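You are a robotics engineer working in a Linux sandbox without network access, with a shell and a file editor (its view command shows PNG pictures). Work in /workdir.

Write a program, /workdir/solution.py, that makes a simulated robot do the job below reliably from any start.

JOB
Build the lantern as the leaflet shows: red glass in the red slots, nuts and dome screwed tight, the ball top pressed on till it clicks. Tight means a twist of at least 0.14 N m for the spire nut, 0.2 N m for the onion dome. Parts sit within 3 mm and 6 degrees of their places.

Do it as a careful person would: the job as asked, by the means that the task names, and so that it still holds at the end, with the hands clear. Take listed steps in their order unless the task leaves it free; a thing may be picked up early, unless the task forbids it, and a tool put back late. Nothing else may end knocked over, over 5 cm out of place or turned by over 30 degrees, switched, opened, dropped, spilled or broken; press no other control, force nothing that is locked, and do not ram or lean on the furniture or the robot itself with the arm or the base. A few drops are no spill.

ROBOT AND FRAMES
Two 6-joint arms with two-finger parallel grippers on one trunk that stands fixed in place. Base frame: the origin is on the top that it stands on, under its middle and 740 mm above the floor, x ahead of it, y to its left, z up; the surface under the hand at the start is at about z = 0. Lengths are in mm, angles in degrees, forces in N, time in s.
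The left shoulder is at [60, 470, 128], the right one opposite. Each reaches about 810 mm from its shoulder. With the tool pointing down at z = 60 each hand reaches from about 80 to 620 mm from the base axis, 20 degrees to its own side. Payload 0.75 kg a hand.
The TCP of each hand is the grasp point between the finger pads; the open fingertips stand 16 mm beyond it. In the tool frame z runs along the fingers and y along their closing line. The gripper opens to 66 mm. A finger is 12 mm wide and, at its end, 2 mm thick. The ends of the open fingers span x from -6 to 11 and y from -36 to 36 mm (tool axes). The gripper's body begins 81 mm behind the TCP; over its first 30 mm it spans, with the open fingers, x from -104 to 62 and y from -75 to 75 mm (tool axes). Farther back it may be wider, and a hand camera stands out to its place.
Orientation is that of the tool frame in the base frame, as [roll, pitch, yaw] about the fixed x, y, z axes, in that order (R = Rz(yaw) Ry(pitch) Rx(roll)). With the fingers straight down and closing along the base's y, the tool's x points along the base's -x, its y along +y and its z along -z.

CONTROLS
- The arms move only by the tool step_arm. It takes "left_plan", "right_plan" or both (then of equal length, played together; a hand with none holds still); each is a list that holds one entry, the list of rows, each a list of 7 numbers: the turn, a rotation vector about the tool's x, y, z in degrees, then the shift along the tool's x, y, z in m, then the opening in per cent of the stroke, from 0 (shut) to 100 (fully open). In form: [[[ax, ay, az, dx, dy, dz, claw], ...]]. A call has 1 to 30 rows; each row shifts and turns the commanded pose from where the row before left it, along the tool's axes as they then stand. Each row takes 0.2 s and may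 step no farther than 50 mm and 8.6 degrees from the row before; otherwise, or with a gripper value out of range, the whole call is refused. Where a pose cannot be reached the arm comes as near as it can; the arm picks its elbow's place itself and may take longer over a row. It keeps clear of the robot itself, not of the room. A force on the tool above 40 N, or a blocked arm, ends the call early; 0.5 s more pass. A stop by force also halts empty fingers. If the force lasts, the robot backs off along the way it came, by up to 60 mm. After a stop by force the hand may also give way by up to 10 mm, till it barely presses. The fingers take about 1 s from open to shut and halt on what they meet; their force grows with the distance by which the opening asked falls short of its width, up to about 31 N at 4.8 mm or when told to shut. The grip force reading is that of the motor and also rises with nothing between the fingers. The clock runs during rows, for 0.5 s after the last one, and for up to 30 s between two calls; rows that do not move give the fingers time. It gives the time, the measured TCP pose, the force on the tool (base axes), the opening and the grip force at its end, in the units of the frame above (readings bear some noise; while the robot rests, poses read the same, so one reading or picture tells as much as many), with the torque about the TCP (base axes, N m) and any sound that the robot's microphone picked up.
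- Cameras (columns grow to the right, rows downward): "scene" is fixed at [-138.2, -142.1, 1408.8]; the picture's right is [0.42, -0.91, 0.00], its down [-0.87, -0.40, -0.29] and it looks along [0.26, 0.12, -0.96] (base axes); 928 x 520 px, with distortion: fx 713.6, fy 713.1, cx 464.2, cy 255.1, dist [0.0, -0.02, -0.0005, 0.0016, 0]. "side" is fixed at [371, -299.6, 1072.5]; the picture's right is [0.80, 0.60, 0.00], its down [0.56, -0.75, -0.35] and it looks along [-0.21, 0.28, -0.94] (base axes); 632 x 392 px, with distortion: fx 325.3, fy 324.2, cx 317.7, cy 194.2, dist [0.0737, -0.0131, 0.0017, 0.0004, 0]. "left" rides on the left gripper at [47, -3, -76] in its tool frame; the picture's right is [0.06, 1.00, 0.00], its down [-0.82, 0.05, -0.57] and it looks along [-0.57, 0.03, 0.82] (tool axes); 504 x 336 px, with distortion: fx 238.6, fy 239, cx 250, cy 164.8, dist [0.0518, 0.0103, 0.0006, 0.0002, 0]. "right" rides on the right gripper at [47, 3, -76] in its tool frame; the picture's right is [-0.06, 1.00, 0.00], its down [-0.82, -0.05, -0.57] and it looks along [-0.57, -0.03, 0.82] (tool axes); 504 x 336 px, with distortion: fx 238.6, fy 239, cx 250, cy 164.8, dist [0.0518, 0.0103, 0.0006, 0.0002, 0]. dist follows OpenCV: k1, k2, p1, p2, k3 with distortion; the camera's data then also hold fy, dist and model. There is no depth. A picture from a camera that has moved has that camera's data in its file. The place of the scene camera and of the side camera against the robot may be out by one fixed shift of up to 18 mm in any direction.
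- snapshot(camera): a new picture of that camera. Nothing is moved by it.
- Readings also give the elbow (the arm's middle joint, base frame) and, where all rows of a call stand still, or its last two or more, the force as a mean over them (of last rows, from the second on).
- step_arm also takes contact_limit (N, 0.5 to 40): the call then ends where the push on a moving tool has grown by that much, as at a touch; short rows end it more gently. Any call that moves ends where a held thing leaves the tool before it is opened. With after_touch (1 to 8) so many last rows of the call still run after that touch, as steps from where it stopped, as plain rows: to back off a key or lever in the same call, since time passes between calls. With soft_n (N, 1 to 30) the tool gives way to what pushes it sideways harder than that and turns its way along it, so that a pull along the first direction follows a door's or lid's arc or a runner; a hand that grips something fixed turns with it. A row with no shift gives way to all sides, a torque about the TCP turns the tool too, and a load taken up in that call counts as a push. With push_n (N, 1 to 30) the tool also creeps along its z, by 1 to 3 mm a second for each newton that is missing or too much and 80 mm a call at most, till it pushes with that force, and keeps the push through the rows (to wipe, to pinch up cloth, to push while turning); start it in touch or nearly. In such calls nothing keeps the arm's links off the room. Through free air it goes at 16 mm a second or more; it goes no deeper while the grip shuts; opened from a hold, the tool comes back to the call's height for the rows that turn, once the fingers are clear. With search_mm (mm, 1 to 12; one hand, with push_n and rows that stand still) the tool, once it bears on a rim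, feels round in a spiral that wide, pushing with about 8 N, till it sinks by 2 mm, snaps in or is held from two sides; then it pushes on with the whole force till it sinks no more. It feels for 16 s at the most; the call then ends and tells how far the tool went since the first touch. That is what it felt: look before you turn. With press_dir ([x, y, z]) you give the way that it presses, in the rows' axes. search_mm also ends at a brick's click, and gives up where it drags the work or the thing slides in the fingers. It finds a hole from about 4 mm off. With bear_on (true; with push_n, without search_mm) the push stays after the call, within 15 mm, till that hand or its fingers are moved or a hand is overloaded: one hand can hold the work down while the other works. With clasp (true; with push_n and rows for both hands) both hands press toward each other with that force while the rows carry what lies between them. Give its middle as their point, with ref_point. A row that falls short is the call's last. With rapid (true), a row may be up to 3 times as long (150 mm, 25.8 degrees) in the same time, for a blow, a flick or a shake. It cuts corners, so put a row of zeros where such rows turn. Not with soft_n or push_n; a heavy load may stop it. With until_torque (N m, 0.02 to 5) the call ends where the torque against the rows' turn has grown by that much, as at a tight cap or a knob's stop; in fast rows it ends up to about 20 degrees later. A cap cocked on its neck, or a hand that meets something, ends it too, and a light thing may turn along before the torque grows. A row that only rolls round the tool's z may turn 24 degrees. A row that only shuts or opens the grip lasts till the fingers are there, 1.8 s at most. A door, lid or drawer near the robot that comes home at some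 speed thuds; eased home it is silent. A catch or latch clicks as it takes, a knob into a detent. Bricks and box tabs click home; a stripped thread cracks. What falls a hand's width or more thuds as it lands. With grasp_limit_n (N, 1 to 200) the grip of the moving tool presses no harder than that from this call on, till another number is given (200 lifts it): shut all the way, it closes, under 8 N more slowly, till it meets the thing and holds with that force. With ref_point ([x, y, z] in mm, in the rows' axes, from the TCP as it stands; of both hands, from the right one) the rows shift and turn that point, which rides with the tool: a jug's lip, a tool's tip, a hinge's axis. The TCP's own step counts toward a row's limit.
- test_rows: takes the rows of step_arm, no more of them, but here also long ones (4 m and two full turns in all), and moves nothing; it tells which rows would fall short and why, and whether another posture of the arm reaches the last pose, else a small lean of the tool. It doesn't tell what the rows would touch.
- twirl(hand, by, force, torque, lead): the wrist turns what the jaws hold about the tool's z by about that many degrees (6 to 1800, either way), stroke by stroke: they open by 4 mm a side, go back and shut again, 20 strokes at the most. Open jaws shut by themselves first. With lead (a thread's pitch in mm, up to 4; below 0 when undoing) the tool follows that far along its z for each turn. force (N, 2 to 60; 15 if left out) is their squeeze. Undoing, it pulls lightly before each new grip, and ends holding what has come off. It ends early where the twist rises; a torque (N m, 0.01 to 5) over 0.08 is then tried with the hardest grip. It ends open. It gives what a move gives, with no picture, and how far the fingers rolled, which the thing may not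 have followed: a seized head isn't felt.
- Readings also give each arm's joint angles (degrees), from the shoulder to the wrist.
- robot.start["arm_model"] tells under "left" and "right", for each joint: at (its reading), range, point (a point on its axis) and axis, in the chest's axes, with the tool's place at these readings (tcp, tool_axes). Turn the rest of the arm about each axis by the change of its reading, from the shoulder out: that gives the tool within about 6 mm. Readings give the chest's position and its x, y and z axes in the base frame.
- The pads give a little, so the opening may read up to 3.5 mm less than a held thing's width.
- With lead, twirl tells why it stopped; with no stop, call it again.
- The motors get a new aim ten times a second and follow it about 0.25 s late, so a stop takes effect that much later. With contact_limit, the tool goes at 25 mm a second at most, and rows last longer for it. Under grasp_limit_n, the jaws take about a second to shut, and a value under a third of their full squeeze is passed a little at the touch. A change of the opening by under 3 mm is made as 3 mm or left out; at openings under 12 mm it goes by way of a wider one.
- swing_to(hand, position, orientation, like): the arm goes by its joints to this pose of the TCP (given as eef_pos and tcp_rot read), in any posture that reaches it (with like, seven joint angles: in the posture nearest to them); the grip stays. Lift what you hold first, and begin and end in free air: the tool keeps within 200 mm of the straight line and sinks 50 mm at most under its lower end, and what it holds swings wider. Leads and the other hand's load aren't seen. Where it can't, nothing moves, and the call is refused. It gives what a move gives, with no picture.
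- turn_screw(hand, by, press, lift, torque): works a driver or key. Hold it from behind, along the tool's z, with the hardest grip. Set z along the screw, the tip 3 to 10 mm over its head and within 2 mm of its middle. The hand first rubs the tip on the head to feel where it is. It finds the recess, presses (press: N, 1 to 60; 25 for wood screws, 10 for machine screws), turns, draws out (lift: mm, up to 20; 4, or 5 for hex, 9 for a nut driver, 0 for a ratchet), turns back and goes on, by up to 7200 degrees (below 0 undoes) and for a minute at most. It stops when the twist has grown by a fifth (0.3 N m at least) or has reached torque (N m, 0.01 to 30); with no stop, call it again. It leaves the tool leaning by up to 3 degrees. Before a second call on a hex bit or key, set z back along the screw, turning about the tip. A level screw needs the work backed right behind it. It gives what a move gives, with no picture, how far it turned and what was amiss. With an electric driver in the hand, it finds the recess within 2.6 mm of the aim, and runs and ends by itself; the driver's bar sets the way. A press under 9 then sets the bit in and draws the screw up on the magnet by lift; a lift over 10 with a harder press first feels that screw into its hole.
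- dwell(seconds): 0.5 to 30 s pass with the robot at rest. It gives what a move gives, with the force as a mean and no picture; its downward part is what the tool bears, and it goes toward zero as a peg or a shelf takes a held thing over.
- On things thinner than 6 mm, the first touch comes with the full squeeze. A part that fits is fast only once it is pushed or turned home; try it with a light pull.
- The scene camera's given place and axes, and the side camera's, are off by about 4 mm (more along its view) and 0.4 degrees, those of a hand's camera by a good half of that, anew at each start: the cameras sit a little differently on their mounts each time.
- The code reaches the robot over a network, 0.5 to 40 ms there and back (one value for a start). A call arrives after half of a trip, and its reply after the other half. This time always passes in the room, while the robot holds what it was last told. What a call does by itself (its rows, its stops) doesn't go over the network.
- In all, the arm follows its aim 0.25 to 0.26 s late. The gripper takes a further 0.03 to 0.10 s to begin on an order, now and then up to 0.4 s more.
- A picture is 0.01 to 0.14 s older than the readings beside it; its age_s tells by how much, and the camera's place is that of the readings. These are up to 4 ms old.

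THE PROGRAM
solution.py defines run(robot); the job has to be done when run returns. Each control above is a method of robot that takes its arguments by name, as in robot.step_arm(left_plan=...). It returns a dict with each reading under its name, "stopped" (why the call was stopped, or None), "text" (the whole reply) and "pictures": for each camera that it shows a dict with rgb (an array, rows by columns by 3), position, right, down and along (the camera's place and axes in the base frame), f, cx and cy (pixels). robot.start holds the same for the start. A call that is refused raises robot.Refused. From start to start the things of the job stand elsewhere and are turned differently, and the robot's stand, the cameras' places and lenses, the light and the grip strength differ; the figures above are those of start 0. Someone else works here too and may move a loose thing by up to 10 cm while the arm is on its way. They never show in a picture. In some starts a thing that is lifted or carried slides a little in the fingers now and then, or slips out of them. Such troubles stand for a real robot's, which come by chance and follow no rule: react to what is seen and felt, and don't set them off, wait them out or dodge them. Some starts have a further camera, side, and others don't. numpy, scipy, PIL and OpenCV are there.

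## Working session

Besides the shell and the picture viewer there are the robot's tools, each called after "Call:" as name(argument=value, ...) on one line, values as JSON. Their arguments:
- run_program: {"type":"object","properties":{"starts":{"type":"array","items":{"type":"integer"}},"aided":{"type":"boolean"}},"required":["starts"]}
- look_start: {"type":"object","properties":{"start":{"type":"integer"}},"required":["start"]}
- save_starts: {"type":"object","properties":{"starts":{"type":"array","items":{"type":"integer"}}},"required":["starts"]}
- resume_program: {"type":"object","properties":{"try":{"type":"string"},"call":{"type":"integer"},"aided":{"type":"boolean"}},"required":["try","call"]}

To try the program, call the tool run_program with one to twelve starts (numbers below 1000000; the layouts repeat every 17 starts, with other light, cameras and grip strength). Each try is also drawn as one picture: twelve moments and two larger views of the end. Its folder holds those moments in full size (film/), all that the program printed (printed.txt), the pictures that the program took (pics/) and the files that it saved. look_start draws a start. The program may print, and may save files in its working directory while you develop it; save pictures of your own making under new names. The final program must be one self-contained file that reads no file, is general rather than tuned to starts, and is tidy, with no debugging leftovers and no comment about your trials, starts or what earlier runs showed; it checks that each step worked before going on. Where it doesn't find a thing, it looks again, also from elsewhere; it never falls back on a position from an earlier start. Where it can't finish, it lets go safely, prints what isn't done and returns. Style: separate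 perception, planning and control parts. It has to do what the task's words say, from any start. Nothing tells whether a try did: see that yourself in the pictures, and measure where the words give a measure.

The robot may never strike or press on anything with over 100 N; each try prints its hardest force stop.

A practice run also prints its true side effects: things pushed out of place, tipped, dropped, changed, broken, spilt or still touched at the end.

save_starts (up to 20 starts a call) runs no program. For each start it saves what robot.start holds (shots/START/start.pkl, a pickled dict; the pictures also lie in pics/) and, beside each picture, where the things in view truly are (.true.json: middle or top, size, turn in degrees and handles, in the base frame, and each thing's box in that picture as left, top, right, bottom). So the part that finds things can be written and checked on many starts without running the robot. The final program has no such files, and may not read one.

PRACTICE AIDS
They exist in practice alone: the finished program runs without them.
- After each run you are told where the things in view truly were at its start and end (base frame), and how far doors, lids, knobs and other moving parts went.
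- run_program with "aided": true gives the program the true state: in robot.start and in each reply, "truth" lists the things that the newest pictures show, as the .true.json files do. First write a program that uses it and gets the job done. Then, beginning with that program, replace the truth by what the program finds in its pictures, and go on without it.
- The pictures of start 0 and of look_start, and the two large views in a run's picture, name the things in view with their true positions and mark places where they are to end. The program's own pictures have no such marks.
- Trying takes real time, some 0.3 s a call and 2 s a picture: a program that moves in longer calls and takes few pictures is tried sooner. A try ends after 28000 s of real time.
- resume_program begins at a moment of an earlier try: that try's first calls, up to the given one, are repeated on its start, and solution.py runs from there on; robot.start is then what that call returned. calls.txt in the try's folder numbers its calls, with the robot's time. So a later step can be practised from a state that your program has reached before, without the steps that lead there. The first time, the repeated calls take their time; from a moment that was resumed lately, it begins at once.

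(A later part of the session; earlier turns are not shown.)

View /workdir/runs/056_start163/film.png

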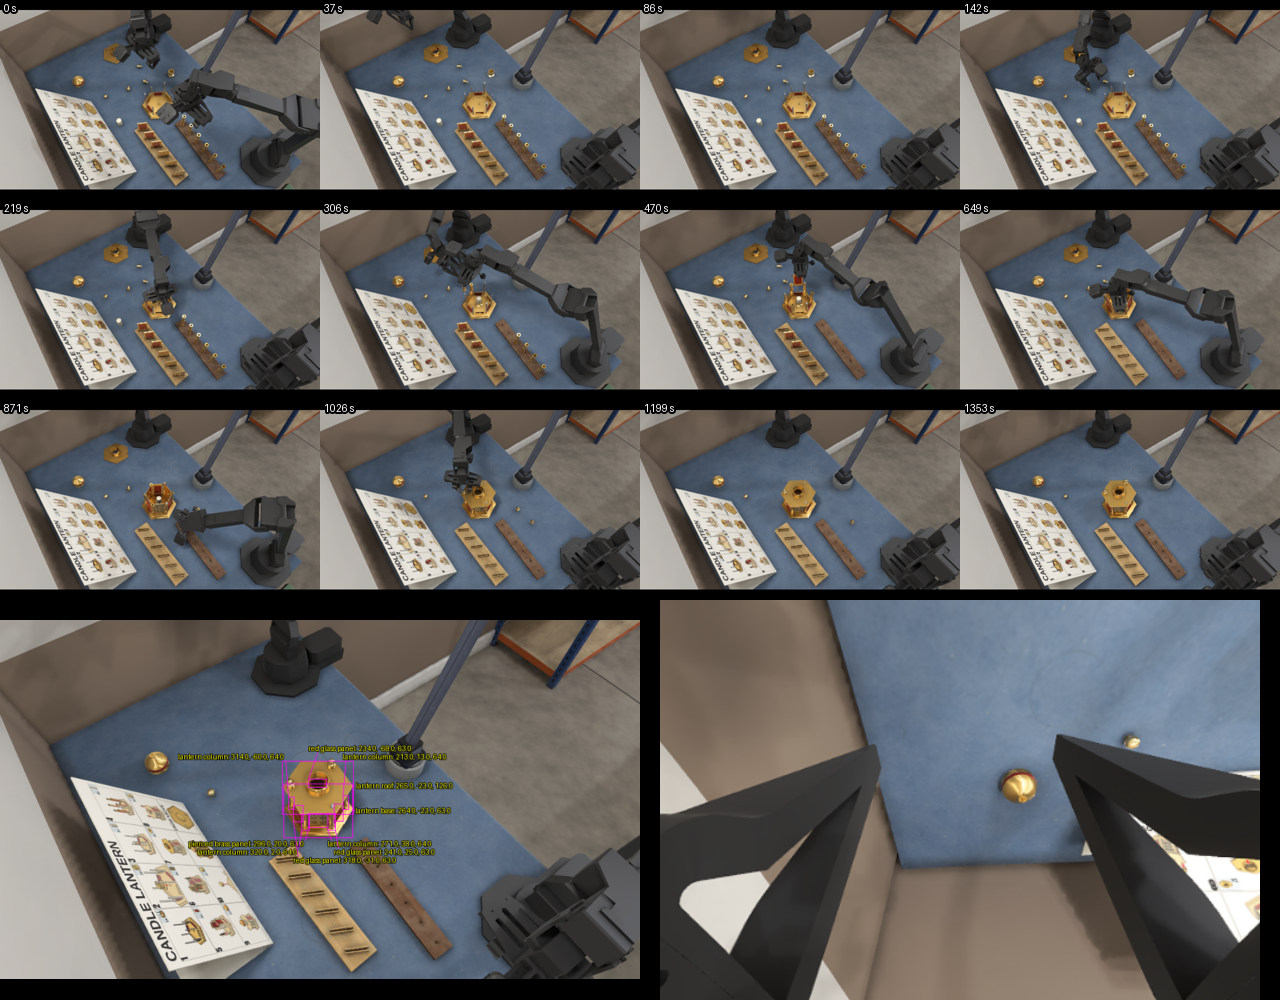

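View /workdir/runs/056_start170/film.png

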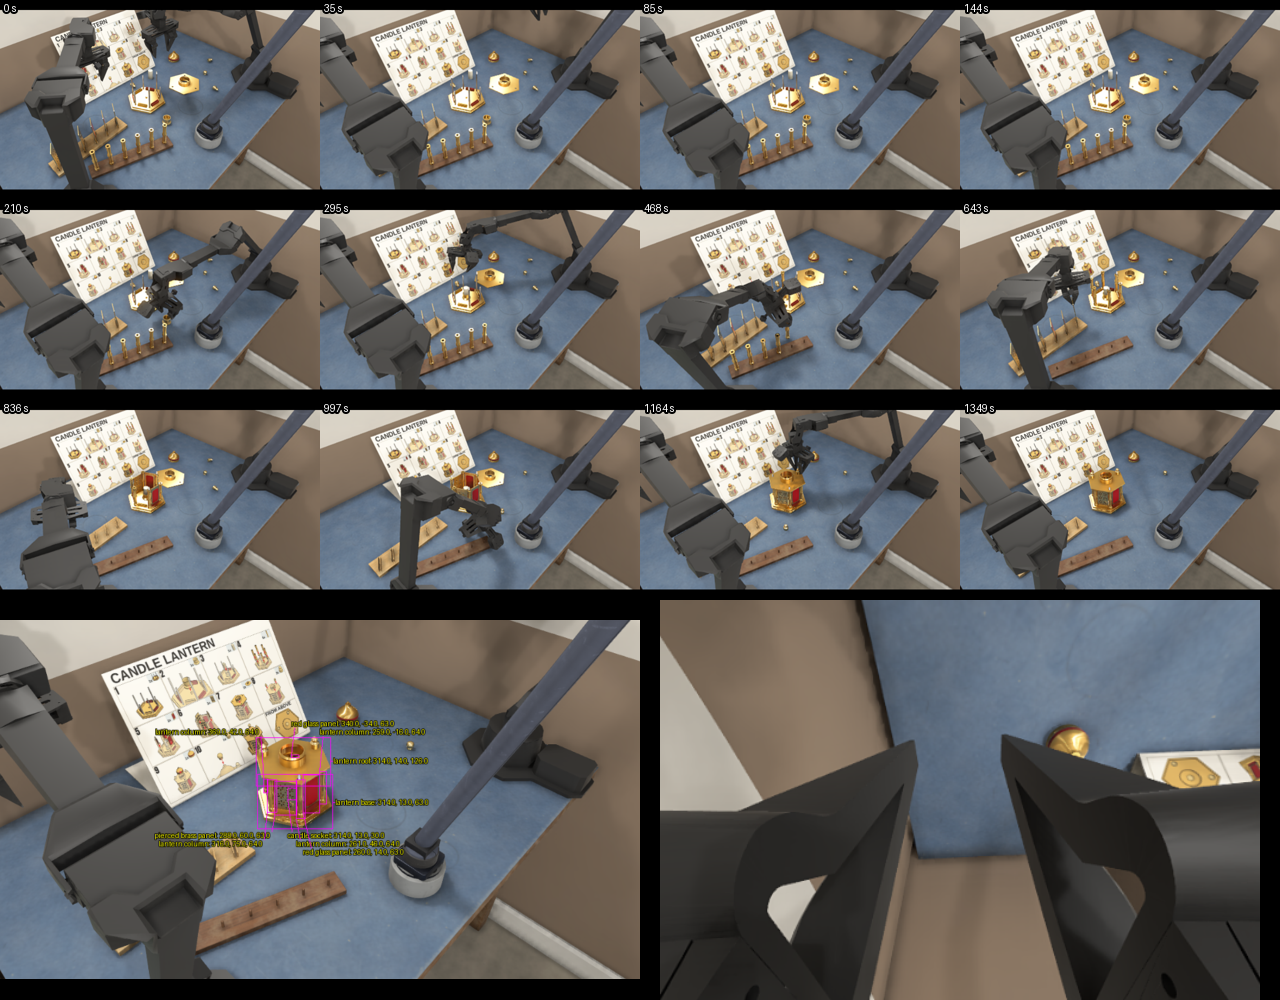

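View /workdir/runs/056_start172/film.png

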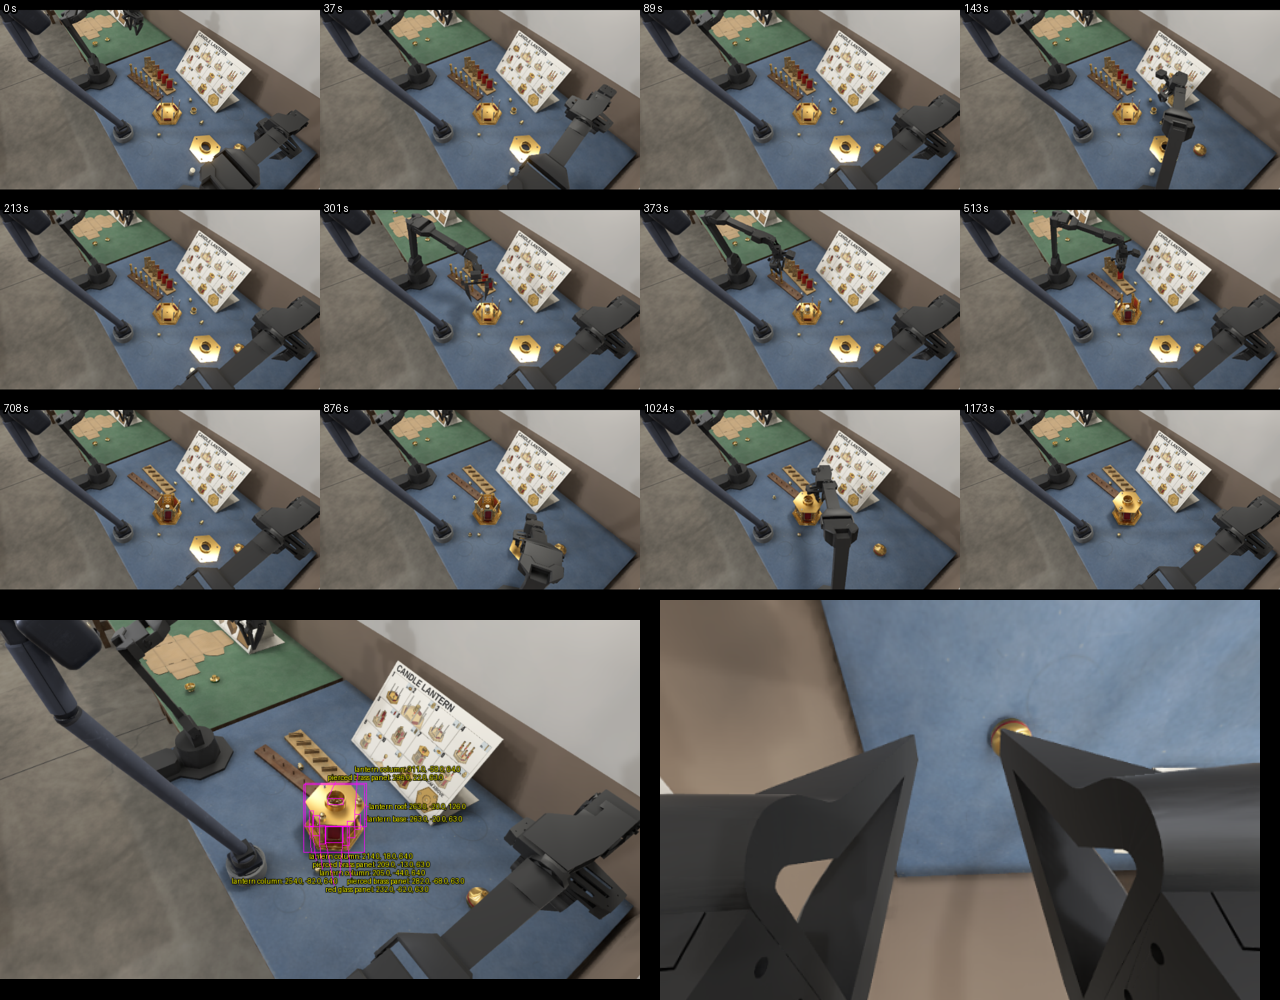

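```bash
cd /workdir && cat src/f_planner.py; cat dev/mkresume.py; ls dev
```

```text
# ======================================================================================
# Planning
# ======================================================================================

JOINT_LOW = np.array([-140, -45, 19, -110, 10, -171])
JOINT_HIGH = np.array([140, 79, 150, 110, 122, 171])
BODY_MARGIN, FINGER_MARGIN = 7.0, 1.5
PARKED = np.array([0, -8, 78, 0, 110, 0.0])
DOWN = np.array([0, 0, -1.0])
HOVER = 45.0
# To stand up what lies: the tilts of the tool, each with the lean from which the part rocks upright by itself.
STAND_UPS = {NUT: [(42, 2), (46, 6), (52, 12), (58, 18)], BALL: [(32, 2), (38, 6), (44, 12)],
             DOME: [(76, 34), (84, 40)], PANEL: []}


def pointing(direction, tilt, roll):
    """The tool pointing down, tilted towards a heading and rolled."""
    return turn(2, direction) @ turn(1, 180 - tilt) @ turn(2, roll)


def hand_blocks(opening):
    """The solids of a hand in the tool frame, each with its shift and the margin that it has to keep."""
    fingers = [(block, np.array([0, side * opening / 2, 0]), FINGER_MARGIN if block.weight else 4.0)
               for side, shape in FINGERS.items() for block in shape.solids]
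    return fingers + [(block, np.zeros(3), BODY_MARGIN) for block in HAND_BODY.solids]


class Space:
    """The room that one hand, with this opening and with what it holds, has among the things.

    hands are those that count, if not both as they stand; with a sweep, they are free to go down by that much.
    A hand that is grasping needs the gap between its fingers free, too.
    """

    def __init__(self, world, hand, opening, without=(), hands=None, sweep=0.0, grasping=False):
        self.world, self.hand = world, hand
        blocks = hand_blocks(opening)
        load = [t for t in world.present(without) if hand in lineage(t)]
        for thing in load:
            shape = thing.kind.shape
            blocks.append((box(*zip(shape.low, shape.high)).moved(world.relative(thing, hand)), np.zeros(3), 2.0))
        self.corners = np.vstack([b.corners + at for b, at, _ in blocks])
        self.margins = np.concatenate([[margin if margin > FINGER_MARGIN else -9] * len(b.corners) for b, _, margin in blocks])
        if grasping:
            blocks.append((Block([(x, side * opening / 3, z - 2) for x, _, z in BLADE for side in (-1, 1)]), np.zeros(3), 3.5))
        self.planes = np.vstack([np.c_[b.planes[:, :3], b.planes[:, 3] - b.planes[:, :3] @ at - margin]
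                                 for b, at, margin in blocks])
        self.first_plane = np.cumsum([0] + [len(b.planes) for b, _, _ in blocks])[:-1]
        clouds = [world.cloud([*without, *load])]
        self.floor = 0.0 if load else world.floor()
        for other in world.hands.values() if hands is None else hands:
            if other is not hand:
                elbow, wrist, tool = other.kinematics.frames(other.q)
                parts = [carry(tool, HAND_BODY.cloud)]
                parts += [carry(tool, shape.cloud + (0, side * other.width / 2, 0)) for side, shape in FINGERS.items()]
                parts += [np.linspace(elbow[:3, 3], wrist[:3, 3], 12) + 45 * d for d in np.vstack([np.eye(3), -np.eye(3)])]
                clouds += [np.vstack(parts)[::2] + depth * DOWN for depth in np.linspace(0, sweep, 1 + int(sweep / 25))]
        self.cloud = np.vstack(clouds).astype(np.float32)

    def joints(self, T):
        q = self.hand.kinematics.joints(T)
        if q is not None:
            reading = q - self.world.joint_errors(self.hand, q)
            clear_of_wall = self.hand.kinematics.elbow_back(q)[1] > self.world.right_wall + 45
            if clear_of_wall and np.all((reading > JOINT_LOW) & (reading < JOINT_HIGH)):
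                return q
        return None

    def room(self, T, enough=30.0):
        """The spare clearance with the tool at T, up to enough; negative where it collides or can't reach."""
        q = self.joints(T)
        if q is None:
            return -np.inf
        elbow, wrist = [frame[:3, 3] for frame in self.hand.kinematics.frames(q)[:2]]
        corners = carry(T, self.corners)
        spare = min(enough, np.min(corners[:, 2] - self.margins) - self.floor,
                    corners[:, 1].min() - self.world.right_wall - 5, self.world.far_wall - 5 - corners[:, 0].max())
        if corners[:, 2].min() < -0.5:
            spare = min(spare, -1.0)
        if spare < min(enough - 1, 0):
            return spare
        reach = max(enough, 0) + BODY_MARGIN
        near = self.cloud[self.cloud[:, 2] > corners[:, 2].min() - reach]
        local = (near - T[:3, 3]) @ T[:3, :3]
        local = local[np.all((local > self.corners.min(axis=0) - reach) & (local < self.corners.max(axis=0) + reach), axis=1)]
        if len(local):
            spare = min(spare, np.maximum.reduceat(self.planes[:, :3] @ local.T + self.planes[:, 3:], self.first_plane).min())
        high = near[near[:, 2] > min(wrist[2], elbow[2]) - 43 - reach] - wrist
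        if len(high):
            along = np.clip(high @ unit(elbow - wrist), 0, np.linalg.norm(elbow - wrist))
            spare = min(spare, np.linalg.norm(high - np.outer(along, unit(elbow - wrist)), axis=1).min() - 48)
        return spare

    def clear(self, a, b, spare):
        """Whether the straight way between two sets of joints keeps this clearance."""
        count = 2 + int(np.max(np.abs(b - a) * (9, 9, 8, 4, 4, 2)) / 14)
        shares = np.linspace(0, 1, count)[1:]
        return all(self.room(self.hand.kinematics.forward(a + share * (b - a)), spare + 1) >= spare
                   for share in sorted(shares, key=lambda s: abs(s - 0.5)))

    def exits(self, q, spare):
        """Joints higher up that are reached from q on a clear way; the tool leans or draws in where it is short of reach."""
        T = self.hand.kinematics.forward(q)
        inward = unit((self.hand.kinematics.shoulder - T[:3, 3]) * (1, 1, 0))
        here = self.room(T)
        need = min(spare, here - 1.5) if np.isfinite(here) else -np.inf
        found = [(q, need)]
        for height in (25, 50, 90, 140, 200):
            for lean, pull in ((0, 0), (7, 0), (14, 0), (0, 40), (22, 0), (22, 40), (0, 100), (22, 100), (22, 170)):
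                rotation = from_twist(np.r_[0, 0, 0, lean * np.cross(inward, DOWN)])[:3, :3] @ T[:3, :3]
                option = self.joints(pose(T[:3, 3] + pull * inward - height * DOWN, rotation))
                if option is not None and self.clear(q, option, need):
                    found.append((option, spare))
                    break
        trace_exits(spare, here, found)
        return found

    def path(self, start, goal):
        """A list of joints from start to goal along which the hand stays clear, or None."""
        middle = np.array([(start[0] + goal[0]) / 2, 0, 85, 0, 95, (start[5] + goal[5]) / 2])
        drawn_in = [np.array([q[0], 4, 76, 0, 100, q[5]]) for q in (start, goal)]
        off_the_pole = np.outer((8, 18), (np.sign(self.hand.kinematics.shoulder[1]), 0, 0, 0, 0, 0))
        if self.clear(start, goal, 20):
            return [start, goal]
        for spare in (25.0, 15.0, 6.0, 1.0):
            ways = [([start, a, *via, b, goal],
                     min(need1, need2) if not via and min(need1, need2) > max(spare - 6, 0) else spare)
                    for (a, need1), (b, need2) in itertools.product(self.exits(start, spare), self.exits(goal, spare))
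                    for via in ([], [middle], drawn_in, *zip(a + off_the_pole, b + off_the_pole))]
            for points, need in sorted(ways, key=lambda way: sum(effort(a, b) for a, b in zip(way[0], way[0][1:]))):
                if all(self.clear(a, b, need) for a, b in zip(points[1:], points[2:-1])):
                    return [start] + [b for a, b in zip(points, points[1:]) if b is not a]
        return None


def effort(a, b):
    """About how many seconds the way between two sets of joints takes."""
    return np.max(np.abs(b - a) / (22, 25, 25, 40, 40, 40))


def strain(q):
    """A penalty for joints near the ends of their ranges."""
    return np.sum(np.maximum(1 - np.minimum(q - JOINT_LOW, JOINT_HIGH - q) / (10, 10, 14, 15, 15, 12), 0) ** 2)


def viewpoint(space, point, distance, slant, unlike=(), without=(), roll=None, radius=12.0):
    """A tool pose from which the camera sees what is within a radius of a point, about slant degrees off the vertical.

    Directions that differ from those from the points in unlike are preferred.
    """
    world, hand = space.world, space.hand
    sights = [(-0.35, 0)] if roll is not None or radius > 35 else [(-0.33, 0), (-0.25, -0.5), (-0.25, 0.5)]
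    rolls = [roll] if roll is not None else [hand.q[5], *range(-150, 151, 50)]
    leans = [(0, 0), *itertools.product(range(0, 360, 45), (15, 30, 45))]
    outward, options = heading(point - hand.kinematics.shoulder), []
    for (direction, tilt), angle, sight in itertools.product(leans, rolls, sights):
        T = pointing(outward + direction, tilt, angle + direction)
        ray = T[:3, :3] @ unit(np.array([*sight, 1]))
        T[:3, 3] = point - distance * ray - T[:3, :3] @ hand.camera.rest[:3, 3]
        q = space.joints(T) if carry(T, space.corners)[:, 2].min() > max(space.floor + 6, OVER_SHORT_PARTS) else None
        if q is not None:
            similar = sum(max(0, 1 - angle_between(ray, point - other) / 45) for other in unlike)
            options.append((effort(hand.q, q) / 2 + 2 * strain(q) + abs(angle_between(ray, DOWN) - slant) / 12
                            + 4 * similar, T))
    others = world.solids(without=without, but=hand)
    probes = point + np.vstack([np.zeros(3), -12 * DOWN, radius * np.eye(3)[:2], -radius * np.eye(3)[:2]])
    best, least = None, np.inf
    for cost, T in sorted(options, key=lambda option: option[0])[:200]:
        if cost < least and space.room(T, 16) >= 15:
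            back = inverse(T @ hand.camera.rest)
            cost += 12 * covered([(shape, back @ at) for shape, at in others], carry(back, probes), 0.95).mean()
            best, least = (T, cost) if cost < least else (best, least)
    return best


class Place:
    """Where a part can sit: at a pose on a host, or on the table if that is None.

    entry is the height over it at which the part starts to be guided, and stop that from which it has to be screwed or
    pressed home. A part that can't come from straight above comes from aside, which is a shift in the host's axes.
    A place in the air has a holder: the hand that holds the part there, in the posture that it then has.
    """

    def __init__(self, host, rest, entry=0.0, aside=(0, 0, 0), stop=0.0, holder=None):
        self.host, self.rest, self.entry, self.aside, self.stop = host, rest, entry, np.array(aside, float), stop
        self.holder = holder

    def pose(self, world):
        return world.pose(self.host) @ self.rest

    def way(self, world):
        """The shifts from the seat by which a part leaves it."""
        aside, up = world.pose(self.host)[:3, :3] @ self.aside, -DOWN
        if self.aside.any():
            return [(self.entry + 8) * up, aside + (self.entry + 10) * up, 2 * aside + (self.entry + 35) * up]
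        return [(self.entry + 25) * up]


def is_offered(part):
    return bool(part.place and part.place.holder)


def is_upright(T):
    return T[2, 2] > 0.8


def approach_cost(space, T, shifts):
    """The cost of coming to a tool pose by way of its shifted copies, and the joints there."""
    ends = [space.joints(pose(shift) @ T) for shift in [np.zeros(3), *shifts]]
    spare = -1 if any(q is None for q in ends) else 8
    for shift in [np.zeros(3), *shifts, 0.15 * shifts[0], 0.4 * shifts[0]]:
        spare = min(spare, space.room(pose(shift) @ T, 8)) if spare >= 0 else spare
    if spare < 0:
        return np.inf, None
    tried = sum(np.abs(to_twist(inverse(T) @ other)).max() < 12 for other in space.hand.failed_grasps)
    return 4 * np.mean([strain(q) for q in ends]) + 3 * (1 - spare / 8) ** 2 + abs(ends[0][5]) / 300 + 2 * tried, ends[0]


class Move:
    """A way to carry a part to a place: the hand and its grip, the tool's pose on the part, and the part's on the host."""

    def __init__(self, cost, hand=None, grip=None, hold=None, place=None, seat=None):
        self.cost, self.hand, self.grip, self.hold, self.place, self.seat = cost, hand, grip, hold, place, seat


def grip_choices(kind, start, goal, seat):
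    """The tilts with which a part may be held, each with the lean that the part may be left with, and a cost."""
    screwed, pressed = kind in (NUT, DOME) and goal.host is not None, kind is BALL and goal.host is not None
    if not is_upright(seat):
        choices = [(tilt, 0, ((tilt - 90) / 25) ** 2) for tilt in (90, 82, 98, 72, 108, 60, 120)]
    elif not is_upright(start):
        choices = [] if screwed or pressed else [(tilt, lean, (lean / 12) ** 2 + 4 * kind.is_long)
                                                 for tilt, lean in STAND_UPS.get(kind, [(42, 0), (46, 0)])]
    else:
        choices = [(tilt, 0, (tilt / 25) ** 2) for tilt in ((0,) if screwed else (0, 10, 20, 28, 36, 44))]
    return [(sign * tilt, sign * lean, cost + 0.4 * (sign < 0 and is_upright(start)))
            for tilt, lean, cost in choices for sign in ((1, -1) if tilt else (1,))]


def tip_heights(T, opening):
    return carry(T, list(itertools.product((-2, 8), (-opening / 2 - 2, opening / 2 + 2), (FINGERTIP,))))[:, 2]


def off_the_table(start, hold, opening):
    """A hold on a part at the pose start, raised by as much as the open fingertips would be in the table."""
    return inverse(start) @ lifted(start @ hold, max(0.1 - tip_heights(start @ hold, opening).min(), 0))


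def plan_move(world, part, start, source, goal):
    """The best way to bring a part from the pose start, at the place source (if any), to the place goal."""
    for grip in (part.kind.grip, *(part.kind.spare_grips if source is None else ())):
        move = plan_move_with(world, part, grip, start, source, goal)
        if move.hand:
            break
    return move


def plan_move_with(world, part, grip, start, source, goal):
    """The best such way with one grip. A part that is to be laid down may be taken askew; it turns between the pads."""
    kind, seat, best = part.kind, goal.pose(world), Move(np.inf)
    yaws1, yaws2 = [grip.yaws if is_upright(T) else (0, 180) for T in (start, seat)]
    slants = [(0, 0)] if is_upright(seat) else list(itertools.product((0, -9, 9), (0, -12, 12, -24, 24)))
    way_out, way_in = [-HOVER * DOWN, *(source.way(world) if source else ())], goal.way(world)
    holders = [source.holder] if source and source.holder else []
    for hand in world.hands.values():
        if any(holder.side == hand.side for holder in holders):
            continue
        taking = Space(world, hand, grip.opening, [part], holders, grasping=source is None)
        leaving = Space(world, hand, grip.release, [part], [])
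        for (tilt, lean, cost), (roll, skew) in itertools.product(grip_choices(kind, start, goal, seat), slants):
< truncated lines 272-278 >
...g) for yaw, hold in holds.items()}
            picks = [(yaw, *approach_cost(taking, start @ hold, way_out)) for yaw, hold in holds.items()]
            picks = [pick for pick in picks if pick[1] < np.inf]
            puts = [(yaw, *approach_cost(leaving, seat @ turn(2, yaw) @ leaning @ grip.pose(0, tilt), way_in))
                    for yaw in yaws2 if picks]
            for (yaw1, cost1, q1), (yaw2, cost2, q2) in itertools.product(picks, puts):
                if cost2 < np.inf and (yaw2 - yaw1) % (kind.period or 1) == 0:
                    total = cost + cost1 + cost2 + (effort(hand.q, q1) + effort(q1, q2)) / 6
                    if total < best.cost:
                        best = Move(total, hand, grip, holds[yaw1], goal, goal.rest @ turn(2, yaw2) @ leaning @ turn(2, -yaw1))
    return best


def low_holds(world, part, start, hand, askew=False):
    """The best few ways for a hand to pick up a fallen long part below its top, as triples of cost, grip and hold.

    With askew, a panel that leans may be taken by its edges with one fingertip on the table and one over what it leans on.
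    """
    picks = []
    for rank, grip in enumerate(part.kind.low_grips):
        leans = askew and grip.width > 40 and abs(start[2, 0]) > 0.05
        taking = Space(world, hand, grip.opening, [part], [], grasping=not leans)
        skews = np.copysign((0, 4, 8, 12), -start[2, 0] * start[2, 1]) if leans else (0,)
        for yaw, skew, tilt in itertools.product(grip.yaws, skews, (90, -90, 75, -75, 60, -60, 105, -105)):
            hold = grip.pose(yaw + skew, tilt)
            slant, tips = angle_between((start @ hold)[:3, 2], DOWN), tip_heights(start @ hold, grip.opening)
            uneven = np.ptp(tips) if tips.min() < -0.9 else 0
            if slant < 50 and uneven < (22 if leans else 5.5):
                hold = off_the_table(start, hold, grip.opening)
                cost = approach_cost(taking, start @ hold, [-HOVER * DOWN])[0] + uneven / 2 + abs(skew) / 6
                picks.append((cost + (slant / 30) ** 2 + ((abs(tilt) - 90) / 25) ** 2 + rank / 4, grip, hold))
    return sorted((pick for pick in picks if pick[0] < np.inf), key=lambda pick: pick[0])[:6]


def plan_fetches(world, part, start, hand, askew):
    """The best few ways for a hand to pick up a fallen long part and hold it upright where the other hand reaches it."""
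    taker = Space(world, next(other for other in world.hands.values() if other is not hand), 0, [part], [])
    takes = [part.kind.grip.pose(yaw, tilt) for yaw in range(0, 360, part.kind.period or 90) for tilt in (-20, 20)]
    fetches = []
    for cost, grip, hold in low_holds(world, part, start, hand, askew):
        space, offers = Space(world, hand, grip.release, [part], []), []
        for x, y, z, yaw in itertools.product((170, 230, 290), (-60, 0, 60), (150, 200), range(0, 360, 20)):
            seat = planar(x, y, yaw, z)
            q = space.joints(seat @ hold)
            if q is not None and space.room(seat @ hold, 25) >= 25:
                hard = all(taker.joints(lifted(seat @ take, HOVER)) is None for take in takes)
                offers.append((4 * strain(q) + (abs(y) + z - 150) / 100 + abs(x - 230) / 200 + 3 * hard, seat, q))
        for extra, seat, q in sorted(offers, key=lambda offer: offer[0])[:2]:
            holder = copy.copy(hand)
            holder.q, holder.width = q, grip.width
            fetches.append(Move(cost + extra, hand, grip, hold, Place(None, seat, holder=holder), seat))
    return sorted(fetches, key=lambda fetch: fetch.cost)[:5]


def plan_return(world, part, move):
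    """The move that undoes the start of a move of a part that is at rest now; None for one that a hand holds."""
    if isinstance(part.parent, Hand):
        return None
    place = part.place or Place(None, world.pose(part))
    return Move(0, move.hand, move.grip, move.hold, place, world.relative(part, place.host))


def plan_finish(world, part, hold):
    """The hand that best takes up a part that isn't fast yet, and its pose over the part, as high as it reaches."""
    options = []
    for hand in world.hands.values():
        space = Space(world, hand, part.grip.opening, [part], [])
        for height, yaw in itertools.product((HOVER, 36, 28), range(0, 360, 15)):
            T = world.pose(part) @ turn(2, yaw) @ hold
            options.append((approach_cost(space, T, [-height * DOWN])[0] + (HOVER - height) / 5, hand, lifted(T, height)))
    return min(options, key=lambda option: option[0])[1:]


def plan_set_down(world, part, hand):
    """A tool pose that rests a held part on the table: upright if it is held by its top, else under the upright tool."""
    held, space = world.relative(part, hand), Space(world, hand, part.grip.release, [part], [])
    tool = pose(rotation=held[:3, :3].T) if held[2, 2] < -0.5 else pointing(0, 0, 0)
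    tool = lifted(tool, -min(carry(tool @ held, part.kind.shape.cloud)[:, 2].min(), tip_heights(tool, 0).min()))
    options = [spot.rest @ turn(2, yaw) @ tool for spot in free_spots(world, part, Place(None, world.pose(part)), 8)
               for yaw in range(0, 360, 30)]
    return min(options, key=lambda T: approach_cost(space, T, [-HOVER * DOWN])[0])


def free_spots(world, part, goal, count):
    """Places on the table with room round them, near a part and its goal; every other one is well within both arms' reach."""
    spots = np.array(list(itertools.product(range(110, 520, 15), range(-440, 440, 15))), float)
    room = cKDTree(world.cloud([part])[:, :2]).query(spots)[0] - (30 if part.kind.is_long else part.kind.shape.high[0])
    near, far = np.sort([np.linalg.norm(spots - h.kinematics.shoulder[:2], axis=1) for h in world.hands.values()], axis=0)
    costs = (sum(np.linalg.norm(spots - T[:2, 3], axis=1) for T in (world.pose(part), goal.pose(world))) / 400
             + np.maximum(70 - room, 0) / 20 + np.where(room < 20, np.inf, 0))
    places = []
    while len(places) < count and costs.min() < np.inf:
        spot = spots[np.argmin(costs + (np.maximum(far - 520, 0) / 15 if len(places) % 2 else np.abs(near - 360) / 150))]
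        places.append(Place(None, planar(*spot)))
        costs[np.linalg.norm(spots - spot, axis=1) < 60] = np.inf
    return places


def lying_at(world, kind, spot):
    """Places for a part to lie at a spot, across the way to the nearer arm, from where it is easily stood up."""
    toward = min((hand.kinematics.shoulder - spot.rest[:3, 3] for hand in world.hands.values()), key=np.linalg.norm)
    return [Place(None, spot.rest @ turn(2, heading(toward) + angle) @ resting_poses(kind)[1][0]) for angle in (75, -75)]


def cheapest_route(world, part, start, source, routes):
    """The first move of the cheapest of some routes, which are lists of places, with the cost of the whole route."""
    best = Move(np.inf)
    for route in routes:
        moves, total, T, last = [], 2.0 * len(route), start, source
        for place in route:
            if total + len(route) - len(moves) < best.cost:
                moves.append(plan_move(world, part, T, last, place))
                total, T, last = total + moves[-1].cost, place.pose(world), place
        if len(moves) == len(route) and total < best.cost:
            best, best.cost = moves[0], total
    return best


def plan_route(world, part, start, source, goal, stations, askew=False):
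    """The first move of the best way to bring a part to its goal: directly, or with new grips at stations or in the air."""
    routes = [[goal]] + [[station, goal] for station in stations]
    if not is_upright(start) and not part.kind.is_long:
        routes += [[place, station, goal] for station in stations for place in lying_at(world, part.kind, station)]
    moves = [cheapest_route(world, part, start, source, routes)]
    if part.kind.is_long and part.parent is None:
        for hand in world.hands.values():
            for fetch in plan_fetches(world, part, start, hand, askew):
                fetch.cost += cheapest_route(world, part, fetch.seat, fetch.place, routes).cost
                if fetch.cost < np.inf:
                    moves.append(fetch)
                    break
    return min(moves, key=lambda move: move.cost)


def plan_laying(world, part, hand, holds, place):
    """The first way to lay a long part down at a place that one of some low holds gives."""
    for (cost, grip, hold), yaw in itertools.product(holds, range(0, 360, part.kind.period or 15)):
        seat = place.rest @ turn(2, yaw)
        drop = max(0.1 - tip_heights(seat @ hold, grip.release).min(), 0)
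        if drop < 6 and abs((seat @ hold)[2, 1]) < 0.15 and (seat @ hold)[2, 2] < -0.8:
            seat = lifted(seat, drop)
            cost += approach_cost(Space(world, hand, grip.release, [part], []), seat @ hold, place.way(world))[0]
            if cost < np.inf:
                return Move(cost, hand, grip, hold, place, seat)
    return Move(np.inf)


def plan_clearing(world, part, goal, stations):
    """A move that lays a fallen long part in the open, from where it can be brought to its goal."""
    start, source = world.pose(part), part.place
    holds = {hand: low_holds(world, part, start, hand) for hand in world.hands.values()}
    for spot in free_spots(world, part, goal, 10)[1::2]:
        for place in lying_at(world, part.kind, spot):
            moves = [plan_laying(world, part, hand, holds[hand], place) for hand in holds]
            move = min(plan_move(world, part, start, source, place), *moves, key=lambda move: move.cost)
            if move.hand and plan_route(world, part, place.pose(world), place, goal, stations).hand:
                return move
    return Move(np.inf)


class Drag(Move):
    """A move in which a fallen part is dragged by a shift, under the fingertips."""

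    OPENINGS = {PANEL: 30.0, COLUMN: 7.0}

    def __init__(self, cost, hand, part, start, hold, shift):
        end = pose(shift) @ start
        super().__init__(cost, hand, part.kind.grip, hold, Place(None, end), end)
        self.shift, self.opening = shift, self.OPENINGS[part.kind]


def drag_shifts(world, part):
    """Level shifts that take a fallen part to where it has more room without meeting anything, each with a cost."""
    start, others = world.pose(part), world.solids(without=[part])
    points, tree = carry(lifted(start, 3), part.kind.shape.cloud[::3]), cKDTree(world.cloud([part])[:, :2])
    room, options = tree.query(points[:, :2])[0].min(), []
    for direction in heading(start[:, 2]) + np.arange(0, 360, 15):
        shifts = np.array([polar(length, direction) for length in range(0, 200, 4)])
        paths = points + shifts[:, None]
        met = within(others, paths.reshape(-1, 3)).reshape(paths.shape[:2]).sum(axis=1)
        free = np.minimum.accumulate((met <= met[0])
                                     & np.all(on_the_table(world, paths[..., :2]) == paths[..., :2], axis=(1, 2)))
        for shift, path in zip(shifts[free][::3], paths[free][::3]):
            gain = min(tree.query(path[:, :2])[0].min(), 30) - room
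            if gain > 9:
                options.append((np.linalg.norm(shift) / 60 - gain / 6, shift))
    return sorted(options, key=lambda option: option[0])


def plan_drag(world, part):
    """The best way to drag a long part that lies hemmed in into the open."""
    start, shape, opening = world.pose(part), part.kind.shape, Drag.OPENINGS[part.kind]
    middle, best = carry(start, shape.centre), Move(np.inf)
    if np.ptp(carry(start, shape.cloud)[:, 2]) > 45:
        return best
    spaces = [Space(world, hand, opening, [part], []) for hand in world.hands.values()]
    for (cost, shift), space, yaw in itertools.product(drag_shifts(world, part)[:20], spaces, (0, 180)):
        across = heading(start[:, 2]) + yaw + 90 * (part.kind is PANEL)
        T = planar(*middle[:2], across, middle[2] + shape.high[1] + FINGERTIP) @ pointing(0, 0, 0) @ pose((-PAD_MIDDLE, 0, 0))
        if cost < best.cost:
            way = [share * shift - 2 * DOWN for share in np.linspace(0, 1, 9)]
            cost += approach_cost(space, T, [-HOVER * DOWN, shift - HOVER * DOWN, *way])[0]
            if cost < best.cost:
                best = Drag(cost, space.hand, part, start, inverse(start) @ T, shift)
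    return best


def plan_next(world, part, goal, others):
    """The next move of a part towards its goal, where other places of its kind may serve as stations; or None.

    A long part that has fallen can have either end for its top.
    """
    def route(stations, askew=False):
        return plan_route(world, part, world.pose(part), part.place, goal, stations, askew)

    fallen = part.kind.is_long and part.parent is None
    if part.kind.is_long:
        free = [place for place in others if all(thing.place is not place for thing in world.things)]
        attempts = [lambda: route(free)]
        if fallen:
            attempts += [lambda: plan_clearing(world, part, goal, free), lambda: plan_drag(world, part),
                         lambda: route(free, askew=True)]
    else:
        spots = free_spots(world, part, goal, 16)
        attempts = [lambda: route(spots[:6]), lambda: route(spots[6:])]
    for attempt in attempts:
        move = attempt()
        if fallen:
            world.reverse(part)
            other = attempt()
            if other.cost < move.cost:
                return other
            world.reverse(part)
        if move.hand:
            return move
    return None
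"""python3 dev/mkresume.py RUN STATE [python statements for the hook]: builds solution.py to go on from a checkpoint."""
import sys,pickle,subprocess
run,st=sys.argv[1:3]; path=f'/workdir/runs/{run}/state_{st}.pkl'
open('/tmp/resume.py','w').write(f'''
{sys.argv[3] if len(sys.argv)>3 else ""}
def _run(robot):
    job=load_job(robot,{path!r}); _T['n']=0
    try:
        {sys.argv[4] if len(sys.argv)>4 else "job.build()"}
    except (Failure,DeadEnd) as e: print('Stopped:',e)
    job.clear_hands()
''')
subprocess.run(['python3','dev/build.py','src/z_job.py','dev/state.py','dev/trace.py','dev/drop.py','/tmp/resume.py']); print('call',pickle.load(open(path,'rb'))['n'])
an1.py
an2.py
ba0.py
build.py
drop.py
dropsim.py
ed.py
fake.py
final.py
kin0.py
lib.py
mkresume.py
mont.py
names.py
plansim.py
seg.sh
state.py
sum.sh
surveyonly.py
t1.py
t10.py
t11.py
t12.py
t13.py
t14.py
t15.py
t16.py
t17.py
t18.py
t19.py
t2.py
t20.py
t21.py
t22.py
t23.py
t24.py
t25.py
t26.py
t27.py
t28.py
t29.py
t3.py
t30.py
t31.py
t32.py
t33.py
t34.py
t35.py
t36.py
t37.py
t38.py
t39.py
t4.py
t40.py
t41.py
t42.py
t43.py
t44.py
t45.py
t46.py
t47.py
t48.py
t49.py
t5.py
t50.py
t51.py
t52.py
t53.py
t54.py
t55.py
t56.py
t57.py
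t58.py
t59.py
t6.py
t60.py
t61.py
t62.py
t63.py
t64.py
t65.py
t66.py
t67.py
t68.py
t69.py
t7.py
t70.py
t71.py
t72.py
t73.py
t74.py
t75.py
t76.py
t77.py
t78.py
t79.py
t8.py
t80.py
t81.py
t82.py
t83.py
t84.py
t85.py
t86.py
t9.py
tipdome.py
tiptest.py
top.py
top2.py
tr.sh
trace.py
tw.py
x1.py
x2.py
x3.py
x4.py
x5.py
x6.py
x7.py
xc.py
zoom.py
```

```bash
cd /workdir && cat dev/mont.py | head -30; head -20 dev/fake.py; for s in 163 170 172; do echo == $s; tail -42 runs/056_start$s/calls.txt | cut -c1-170; ls runs/056_start$s/pics/*.png | sort -V | tail -14 | xargs -n1 basename | tr '\n' ' '; done
```

```text
import sys,cv2,numpy as np
def mont(ims,cols,scale=1.0,out='/tmp/a.png'):
    ims=[np.dstack([i]*3) if i.ndim==2 else i for i in ims]
    ims=[cv2.resize(i,None,fx=scale,fy=scale,interpolation=cv2.INTER_CUBIC if scale>1 else cv2.INTER_AREA) for i in ims]
    h=max(i.shape[0] for i in ims);w=max(i.shape[1] for i in ims)
    rows=-(-len(ims)//cols)
    M=np.zeros((rows*h,cols*w,3),np.uint8)
    for k,i in enumerate(ims):
        M[k//cols*h:k//cols*h+i.shape[0],k%cols*w:k%cols*w+i.shape[1]]=i
    cv2.imwrite(out,M)
if __name__=='__main__':
    ims=[]
    for f in sys.argv[3:]:
        i=cv2.imread(f); cv2.putText(i,f.split('/')[-1][:-4],(3,12),0,0.4,(0,255,0),1); ims.append(i)
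    mont(ims,int(sys.argv[1]),float(sys.argv[2]))
"""Kinematic stand-in for the robot, to catch plain bugs before a real try."""
import sys,pickle,os
os.makedirs('/tmp/fake',exist_ok=True); os.chdir('/tmp/fake')
exec(open('/workdir/solution.py').read())
class R:
    class Refused(Exception): pass
    def __init__(s,n):
        s.start=pickle.load(open(f'/workdir/shots/{n}/start.pkl','rb')); s.o={k:v for k,v in s.start.items() if k!='pictures'}; s.o['text']='t: 0'; s.o['stopped']=None
        s.T={h:pose(s.o[h+'_eef_pos'],Rotation.from_euler('xyz',s.o[h+'_tcp_rot'],degrees=True).as_matrix()) for h in('left','right')}
        s.cam={h:inverse(s.T[h])@camera_pose(s.start['pictures'][h]) for h in s.T}
    def rep(s):
        for h,T in s.T.items(): s.o[h+'_eef_pos']=T[:3,3].tolist(); s.o[h+'_tcp_rot']=Rotation.from_matrix(T[:3,:3]).as_euler('xyz',degrees=True).tolist()
        return dict(s.o)
    def swing_to(s,hand,position,orientation,**k): s.o['t']+=.7; return s.rep()
    def step_arm(s,**k):
        for h in s.T:
            for r in k.get(h+'_plan',[[]])[0]:
                assert np.linalg.norm(r[:3])<=8.6 and np.linalg.norm(r[3:6])<=.05
                s.T[h]=s.T[h]@from_twist(np.r_[np.array(r[3:6])*1000,r[:3]]); s.o['t']+=.2; s.o[h+'_gripper_width']=r[6]*.66
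        s.o['t']+=.5; return s.rep()
== 163
924 1276.7 s step_arm
925 1278.8 s step_arm
926 1280.0 s step_arm
927 1283.6 s step_arm
928 1283.6 s snapshot
929 1284.6 s step_arm
930 1285.7 s step_arm
931 1286.6 s step_arm
932 1287.6 s step_arm
933 1288.5 s step_arm
934 1289.4 s step_arm
935 1290.4 s step_arm
936 1291.3 s step_arm
937 1292.2 s step_arm
938 1293.2 s step_arm
939 1294.3 s step_arm
940 1297.8 s step_arm
941 1297.8 s snapshot
942 1298.8 s step_arm
943 1299.5 s step_arm
944 1300.3 s step_arm
945 1301.0 s step_arm
946 1302.3 s step_arm
947 1303.1 s step_arm
948 1304.0 s step_arm
949 1305.1 s step_arm
950 1306.5 s step_arm
951 1306.5 s snapshot
952 1307.5 s step_arm
953 1308.6 s step_arm
954 1309.3 s step_arm
955 1310.1 s step_arm
956 1310.8 s step_arm
957 1311.5 s step_arm
958 1312.3 s step_arm
959 1313.0 s step_arm
960 1313.7 s step_arm
961 1314.5 s step_arm
962 1315.2 s step_arm
963 1316.3 s step_arm
964 1317.7 s step_arm
965 1352.6 s step_arm
916_right.png 918_right.png 920_right.png 924_left.png 927_left.png 934_left.png 946_left.png 954_left.png 962_left.png 969_left.png 977_left.png 984_left.png 997_left.png 1007_left.png == 170
913 1267.7 s step_arm
914 1271.2 s step_arm
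915 1271.2 s snapshot
916 1272.2 s step_arm
917 1273.3 s step_arm
918 1275.2 s step_arm
919 1277.3 s step_arm
920 1278.5 s step_arm
921 1282.0 s step_arm
922 1282.0 s snapshot
923 1282.9 s step_arm
924 1284.1 s step_arm
925 1286.0 s step_arm
926 1288.3 s step_arm
927 1289.4 s step_arm
928 1293.1 s step_arm
929 1293.1 s snapshot
930 1294.1 s step_arm
931 1294.8 s step_arm
932 1296.1 s step_arm
933 1298.4 s step_arm
934 1300.6 s step_arm
935 1301.7 s step_arm
936 1305.2 s step_arm
937 1305.2 s snapshot
938 1306.3 s step_arm
939 1307.0 s step_arm
940 1307.8 s step_arm
941 1308.9 s step_arm
942 1310.8 s step_arm
943 1312.0 s step_arm
944 1312.9 s step_arm
945 1312.9 s snapshot
946 1313.8 s step_arm
947 1314.9 s step_arm
948 1315.6 s step_arm
949 1316.3 s step_arm
950 1317.0 s step_arm
951 1317.7 s step_arm
952 1318.9 s step_arm
953 1320.2 s step_arm
954 1348.9 s step_arm
885_right.png 898_right.png 906_right.png 921_left.png 924_left.png 931_left.png 945_left.png 953_left.png 961_left.png 971_left.png 978_left.png 986_left.png 994_left.png 1002_left.png == 172
853 1118.5 s step_arm
854 1119.7 s step_arm
855 1123.2 s step_arm
856 1123.2 s snapshot
857 1124.2 s step_arm
858 1124.9 s step_arm
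859 1125.6 s step_arm
860 1126.3 s step_arm
861 1127.3 s step_arm
862 1128.4 s step_arm
863 1129.1 s step_arm
864 1130.1 s step_arm
865 1131.0 s step_arm
866 1131.9 s step_arm
867 1132.9 s step_arm
868 1133.9 s step_arm
869 1134.8 s step_arm
870 1136.0 s step_arm
871 1137.1 s step_arm
872 1140.6 s step_arm
873 1140.6 s snapshot
874 1141.7 s step_arm
875 1142.6 s step_arm
876 1143.9 s step_arm
877 1144.7 s step_arm
878 1145.6 s step_arm
879 1146.7 s step_arm
880 1148.1 s step_arm
881 1148.1 s snapshot
882 1149.1 s step_arm
883 1149.8 s step_arm
884 1151.1 s step_arm
885 1151.8 s step_arm
886 1152.6 s step_arm
887 1153.3 s step_arm
888 1154.0 s step_arm
889 1154.9 s step_arm
890 1155.6 s step_arm
891 1156.5 s step_arm
892 1157.7 s step_arm
893 1159.0 s step_arm
894 1173.1 s step_arm
802_right.png 815_right.png 823_right.png 836_left.png 839_left.png 846_left.png 858_left.png 868_left.png 877_left.png 886_left.png 893_left.png 910_left.png 928_left.png 936_left.png 
```

```bash
cd /workdir && cat src/j_fastening.py; sed -n 268,280p src/f_planner.py
```

```text
# ======================================================================================
# Skills: fastening
# ======================================================================================

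STROKE = 165.0


class Thread:
    """How a part is screwed on.

    stride: the turn between two checks of the twist near the seat. step: the turn between them when tightening.
    tight: the twist reading, in N m, that counts as tight, with a margin. plenty: the one at which tightening ends.
    aside: how far off the tool's axis the part is taken for tightening, as it creeps along the pads.
    """

    def __init__(self, stride, step, tight, plenty, aside):
        self.stride, self.step, self.tight, self.plenty, self.aside = stride, step, tight, plenty, aside


THREADS = {NUT: Thread(46, 8, 0.16, 0.24, 2.8), DOME: Thread(18, 4, 0.23, 0.33, 2.0)}


class Fastener:
    """Screws and presses parts home that sit at the start of their threads or pegs."""

    def __init__(self, handler):
        self.handler, self.lookout, self.world = handler, handler.lookout, handler.world

    def measure(self, arm, part):
        """The height of a part over its seat."""
        view = arm.view()
        self.handler.observe_host(view, part.parent, [part])
        if not self.lookout.observe(view, part, np.diag([0.1, 0.1, 1.0, 0.1, 0.1, 0]) ** 2):
            raise Missing(part, "on the lantern")
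        return (self.world.pose(part) - part.place.pose(self.world))[2, 3]

    def over(self, arm, part):
        """The upright tool pose that grips a part with the wrist turned as it is."""
        x, y, z = self.world.pose(part)[:3, 3]
        return planar(x, y, heading(-arm.tool[:, 0]), z) @ part.grip.pose()

    def regrip(self, arm, part, roll, aside=0.3):
        """Lets go, turns the wrist back and takes the part anew, with its axis this far off the tool's."""
        arm.release(part.grip)
        arm.roll(roll)
        height = self.measure(arm, part)
        arm.settle(self.over(arm, part) @ pose((-aside, 0, 0)), np.array([0, 0, 10.0]), [0.5], (1.0, 2.0, 3.0))
        arm.grip(0)
        self.handler.check_width(arm, part)
        trace("regrip", height, self.world.relative(part, arm.hand)[:3, 3])
        return height

    def run_down(self, arm, stride):
        """One stroke; tells whether it ended at a rising twist."""
        twists = []
        for angle in np.arange(STROKE, arm.hand.q[5] + 5, -stride)[::-1]:
            arm.roll(angle)
            twists.append(arm.twist)
            if arm.twist > 0.12:
                break
        trace("run", np.array(twists), arm.hand.width)
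        return max(twists, default=0) > 0.12

    def tighten(self, arm, thread):
        """Turns on in small steps, till the twist is plenty or the pads slip; tells the twist that was reached."""
        twists, axis = [], pose((thread.aside, 0, 0))
        arm.relax()
        arm.play(arm.led([arm.goal]))
        while len(twists) * thread.step < 64 and sum(twist > thread.plenty for twist in twists) < 2:
            arm.play([arm.command @ axis @ turn(2, thread.step) @ inverse(axis)])
            twists.append(arm.twist)
        trace("tighten", np.array(twists), arm.hand.width)
        return max(np.mean(twists[k:k + 3]) for k in range(max(len(twists) - 2, 1)))

    def screw(self, arm, part):
        """Screws a part down and tightens it; where the twist has little to spare, it does so up to three times."""
        thread, twists = THREADS[part.kind], []
        self.run_down(arm, thread.stride)
        for _ in range(16):
            height = self.regrip(arm, part, -STROKE)
            if self.run_down(arm, 165 if part.kind is NUT and height > 1.5 else thread.stride):
                self.regrip(arm, part, -30.0, thread.aside)
                twists.append(self.tighten(arm, thread))
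                if max(twists) > thread.tight * (1.25 if len(twists) < 3 else 1):
                    return
                if len(twists) == 5:
                    break
        raise Failure(f"the {part.kind.name} doesn't get tight")

    @staticmethod
    def push_till_click(arm, forces):
        for force in [*forces, None]:
            if "snap" in arm.sounds or "click" in arm.sounds:
                return True
            if force:
                arm.push(force)
                trace("push", force, arm.sounds, arm.hand.width)
        return False

    def on_top(self, arm, ball):
        """The tool pose with the fingertips on the ball's top; it leans about the ball's middle as far as the reach needs."""
        space, middle = Space(self.world, arm.hand, 0), carry(self.world.pose(ball), (0, 0, ball.grip.height))
        across = np.cross(unit((arm.kinematics.shoulder - middle) * (1, 1, 0)), DOWN)
        poses = [pose(middle) @ from_twist(np.r_[0, 0, 0, lean * across]) @ pose(-middle) @ lifted(self.over(arm, ball), 17.5)
                 for lean in range(0, 36, 5)]
        return next((T for T in poses if space.joints(lifted(T, 22)) is not None), poses[-1])

    def press(self, arm, ball):
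        """Presses the ball till it clicks: held at first, then with the fingertips on its top."""
        if self.handler.holds(arm, ball.grip):
            if self.push_till_click(arm, (13, 16)):
                return
            self.handler.let_go(arm, ball)
        self.measure(arm, ball)
        arm.grip(12.5)
        arm.settle(self.on_top(arm, ball), np.array([0, 0, FINGERTIP]), (18, 10.5, 4.5, 0), (0.8, 2.0, 3.0))
        clicked = self.push_till_click(arm, (16, 20, 25))
        arm.rise(10)
        if not clicked:
            raise Failure(f"the {ball.kind.name} doesn't click")

    def fasten(self, arm, part, move):
        """Screws or presses a part home; one that has been let go is taken up again by the hand that is better placed."""
        if self.handler.holds(arm, part.grip):
            self.lookout.use(arm)
        else:
            move.hand, hover = plan_finish(self.world, part, move.hold)
            trace("finish", move.hand.side, (hover - self.world.pose(part) @ move.hold)[:3, 3], hover[:3, 2])
            arm = self.lookout.use(self.handler.arm_of(move.hand))
            arm.travel(hover, part.grip.opening)
            if part.kind is not BALL:
                self.regrip(arm, part, arm.hand.q[5])
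        (self.press if part.kind is BALL else self.screw)(arm, part)
        self.handler.let_go(arm, part)
            continue
        taking = Space(world, hand, grip.opening, [part], holders, grasping=source is None)
        leaving = Space(world, hand, grip.release, [part], [])
        for (tilt, lean, cost), (roll, skew) in itertools.product(grip_choices(kind, start, goal, seat), slants):
            cost += 0.6 * (np.abs(hand.q - PARKED).max() < 12) + abs(roll) / 30 + abs(skew) / 4
            if cost >= best.cost:
                continue
            leaning = pose((0, 0, grip.width / 2 * np.sin(abs(lean) * RAD))) @ turn(1, lean)
            holds = {yaw + roll: grip.pose(yaw + roll, tilt) @ turn(2, skew) for yaw in yaws1}
            if kind is COLUMN:
                holds = {yaw: off_the_table(start, hold, grip.opening) for yaw, hold in holds.items()}
            picks = [(yaw, *approach_cost(taking, start @ hold, way_out)) for yaw, hold in holds.items()]
            picks = [pick for pick in picks if pick[1] < np.inf]
```

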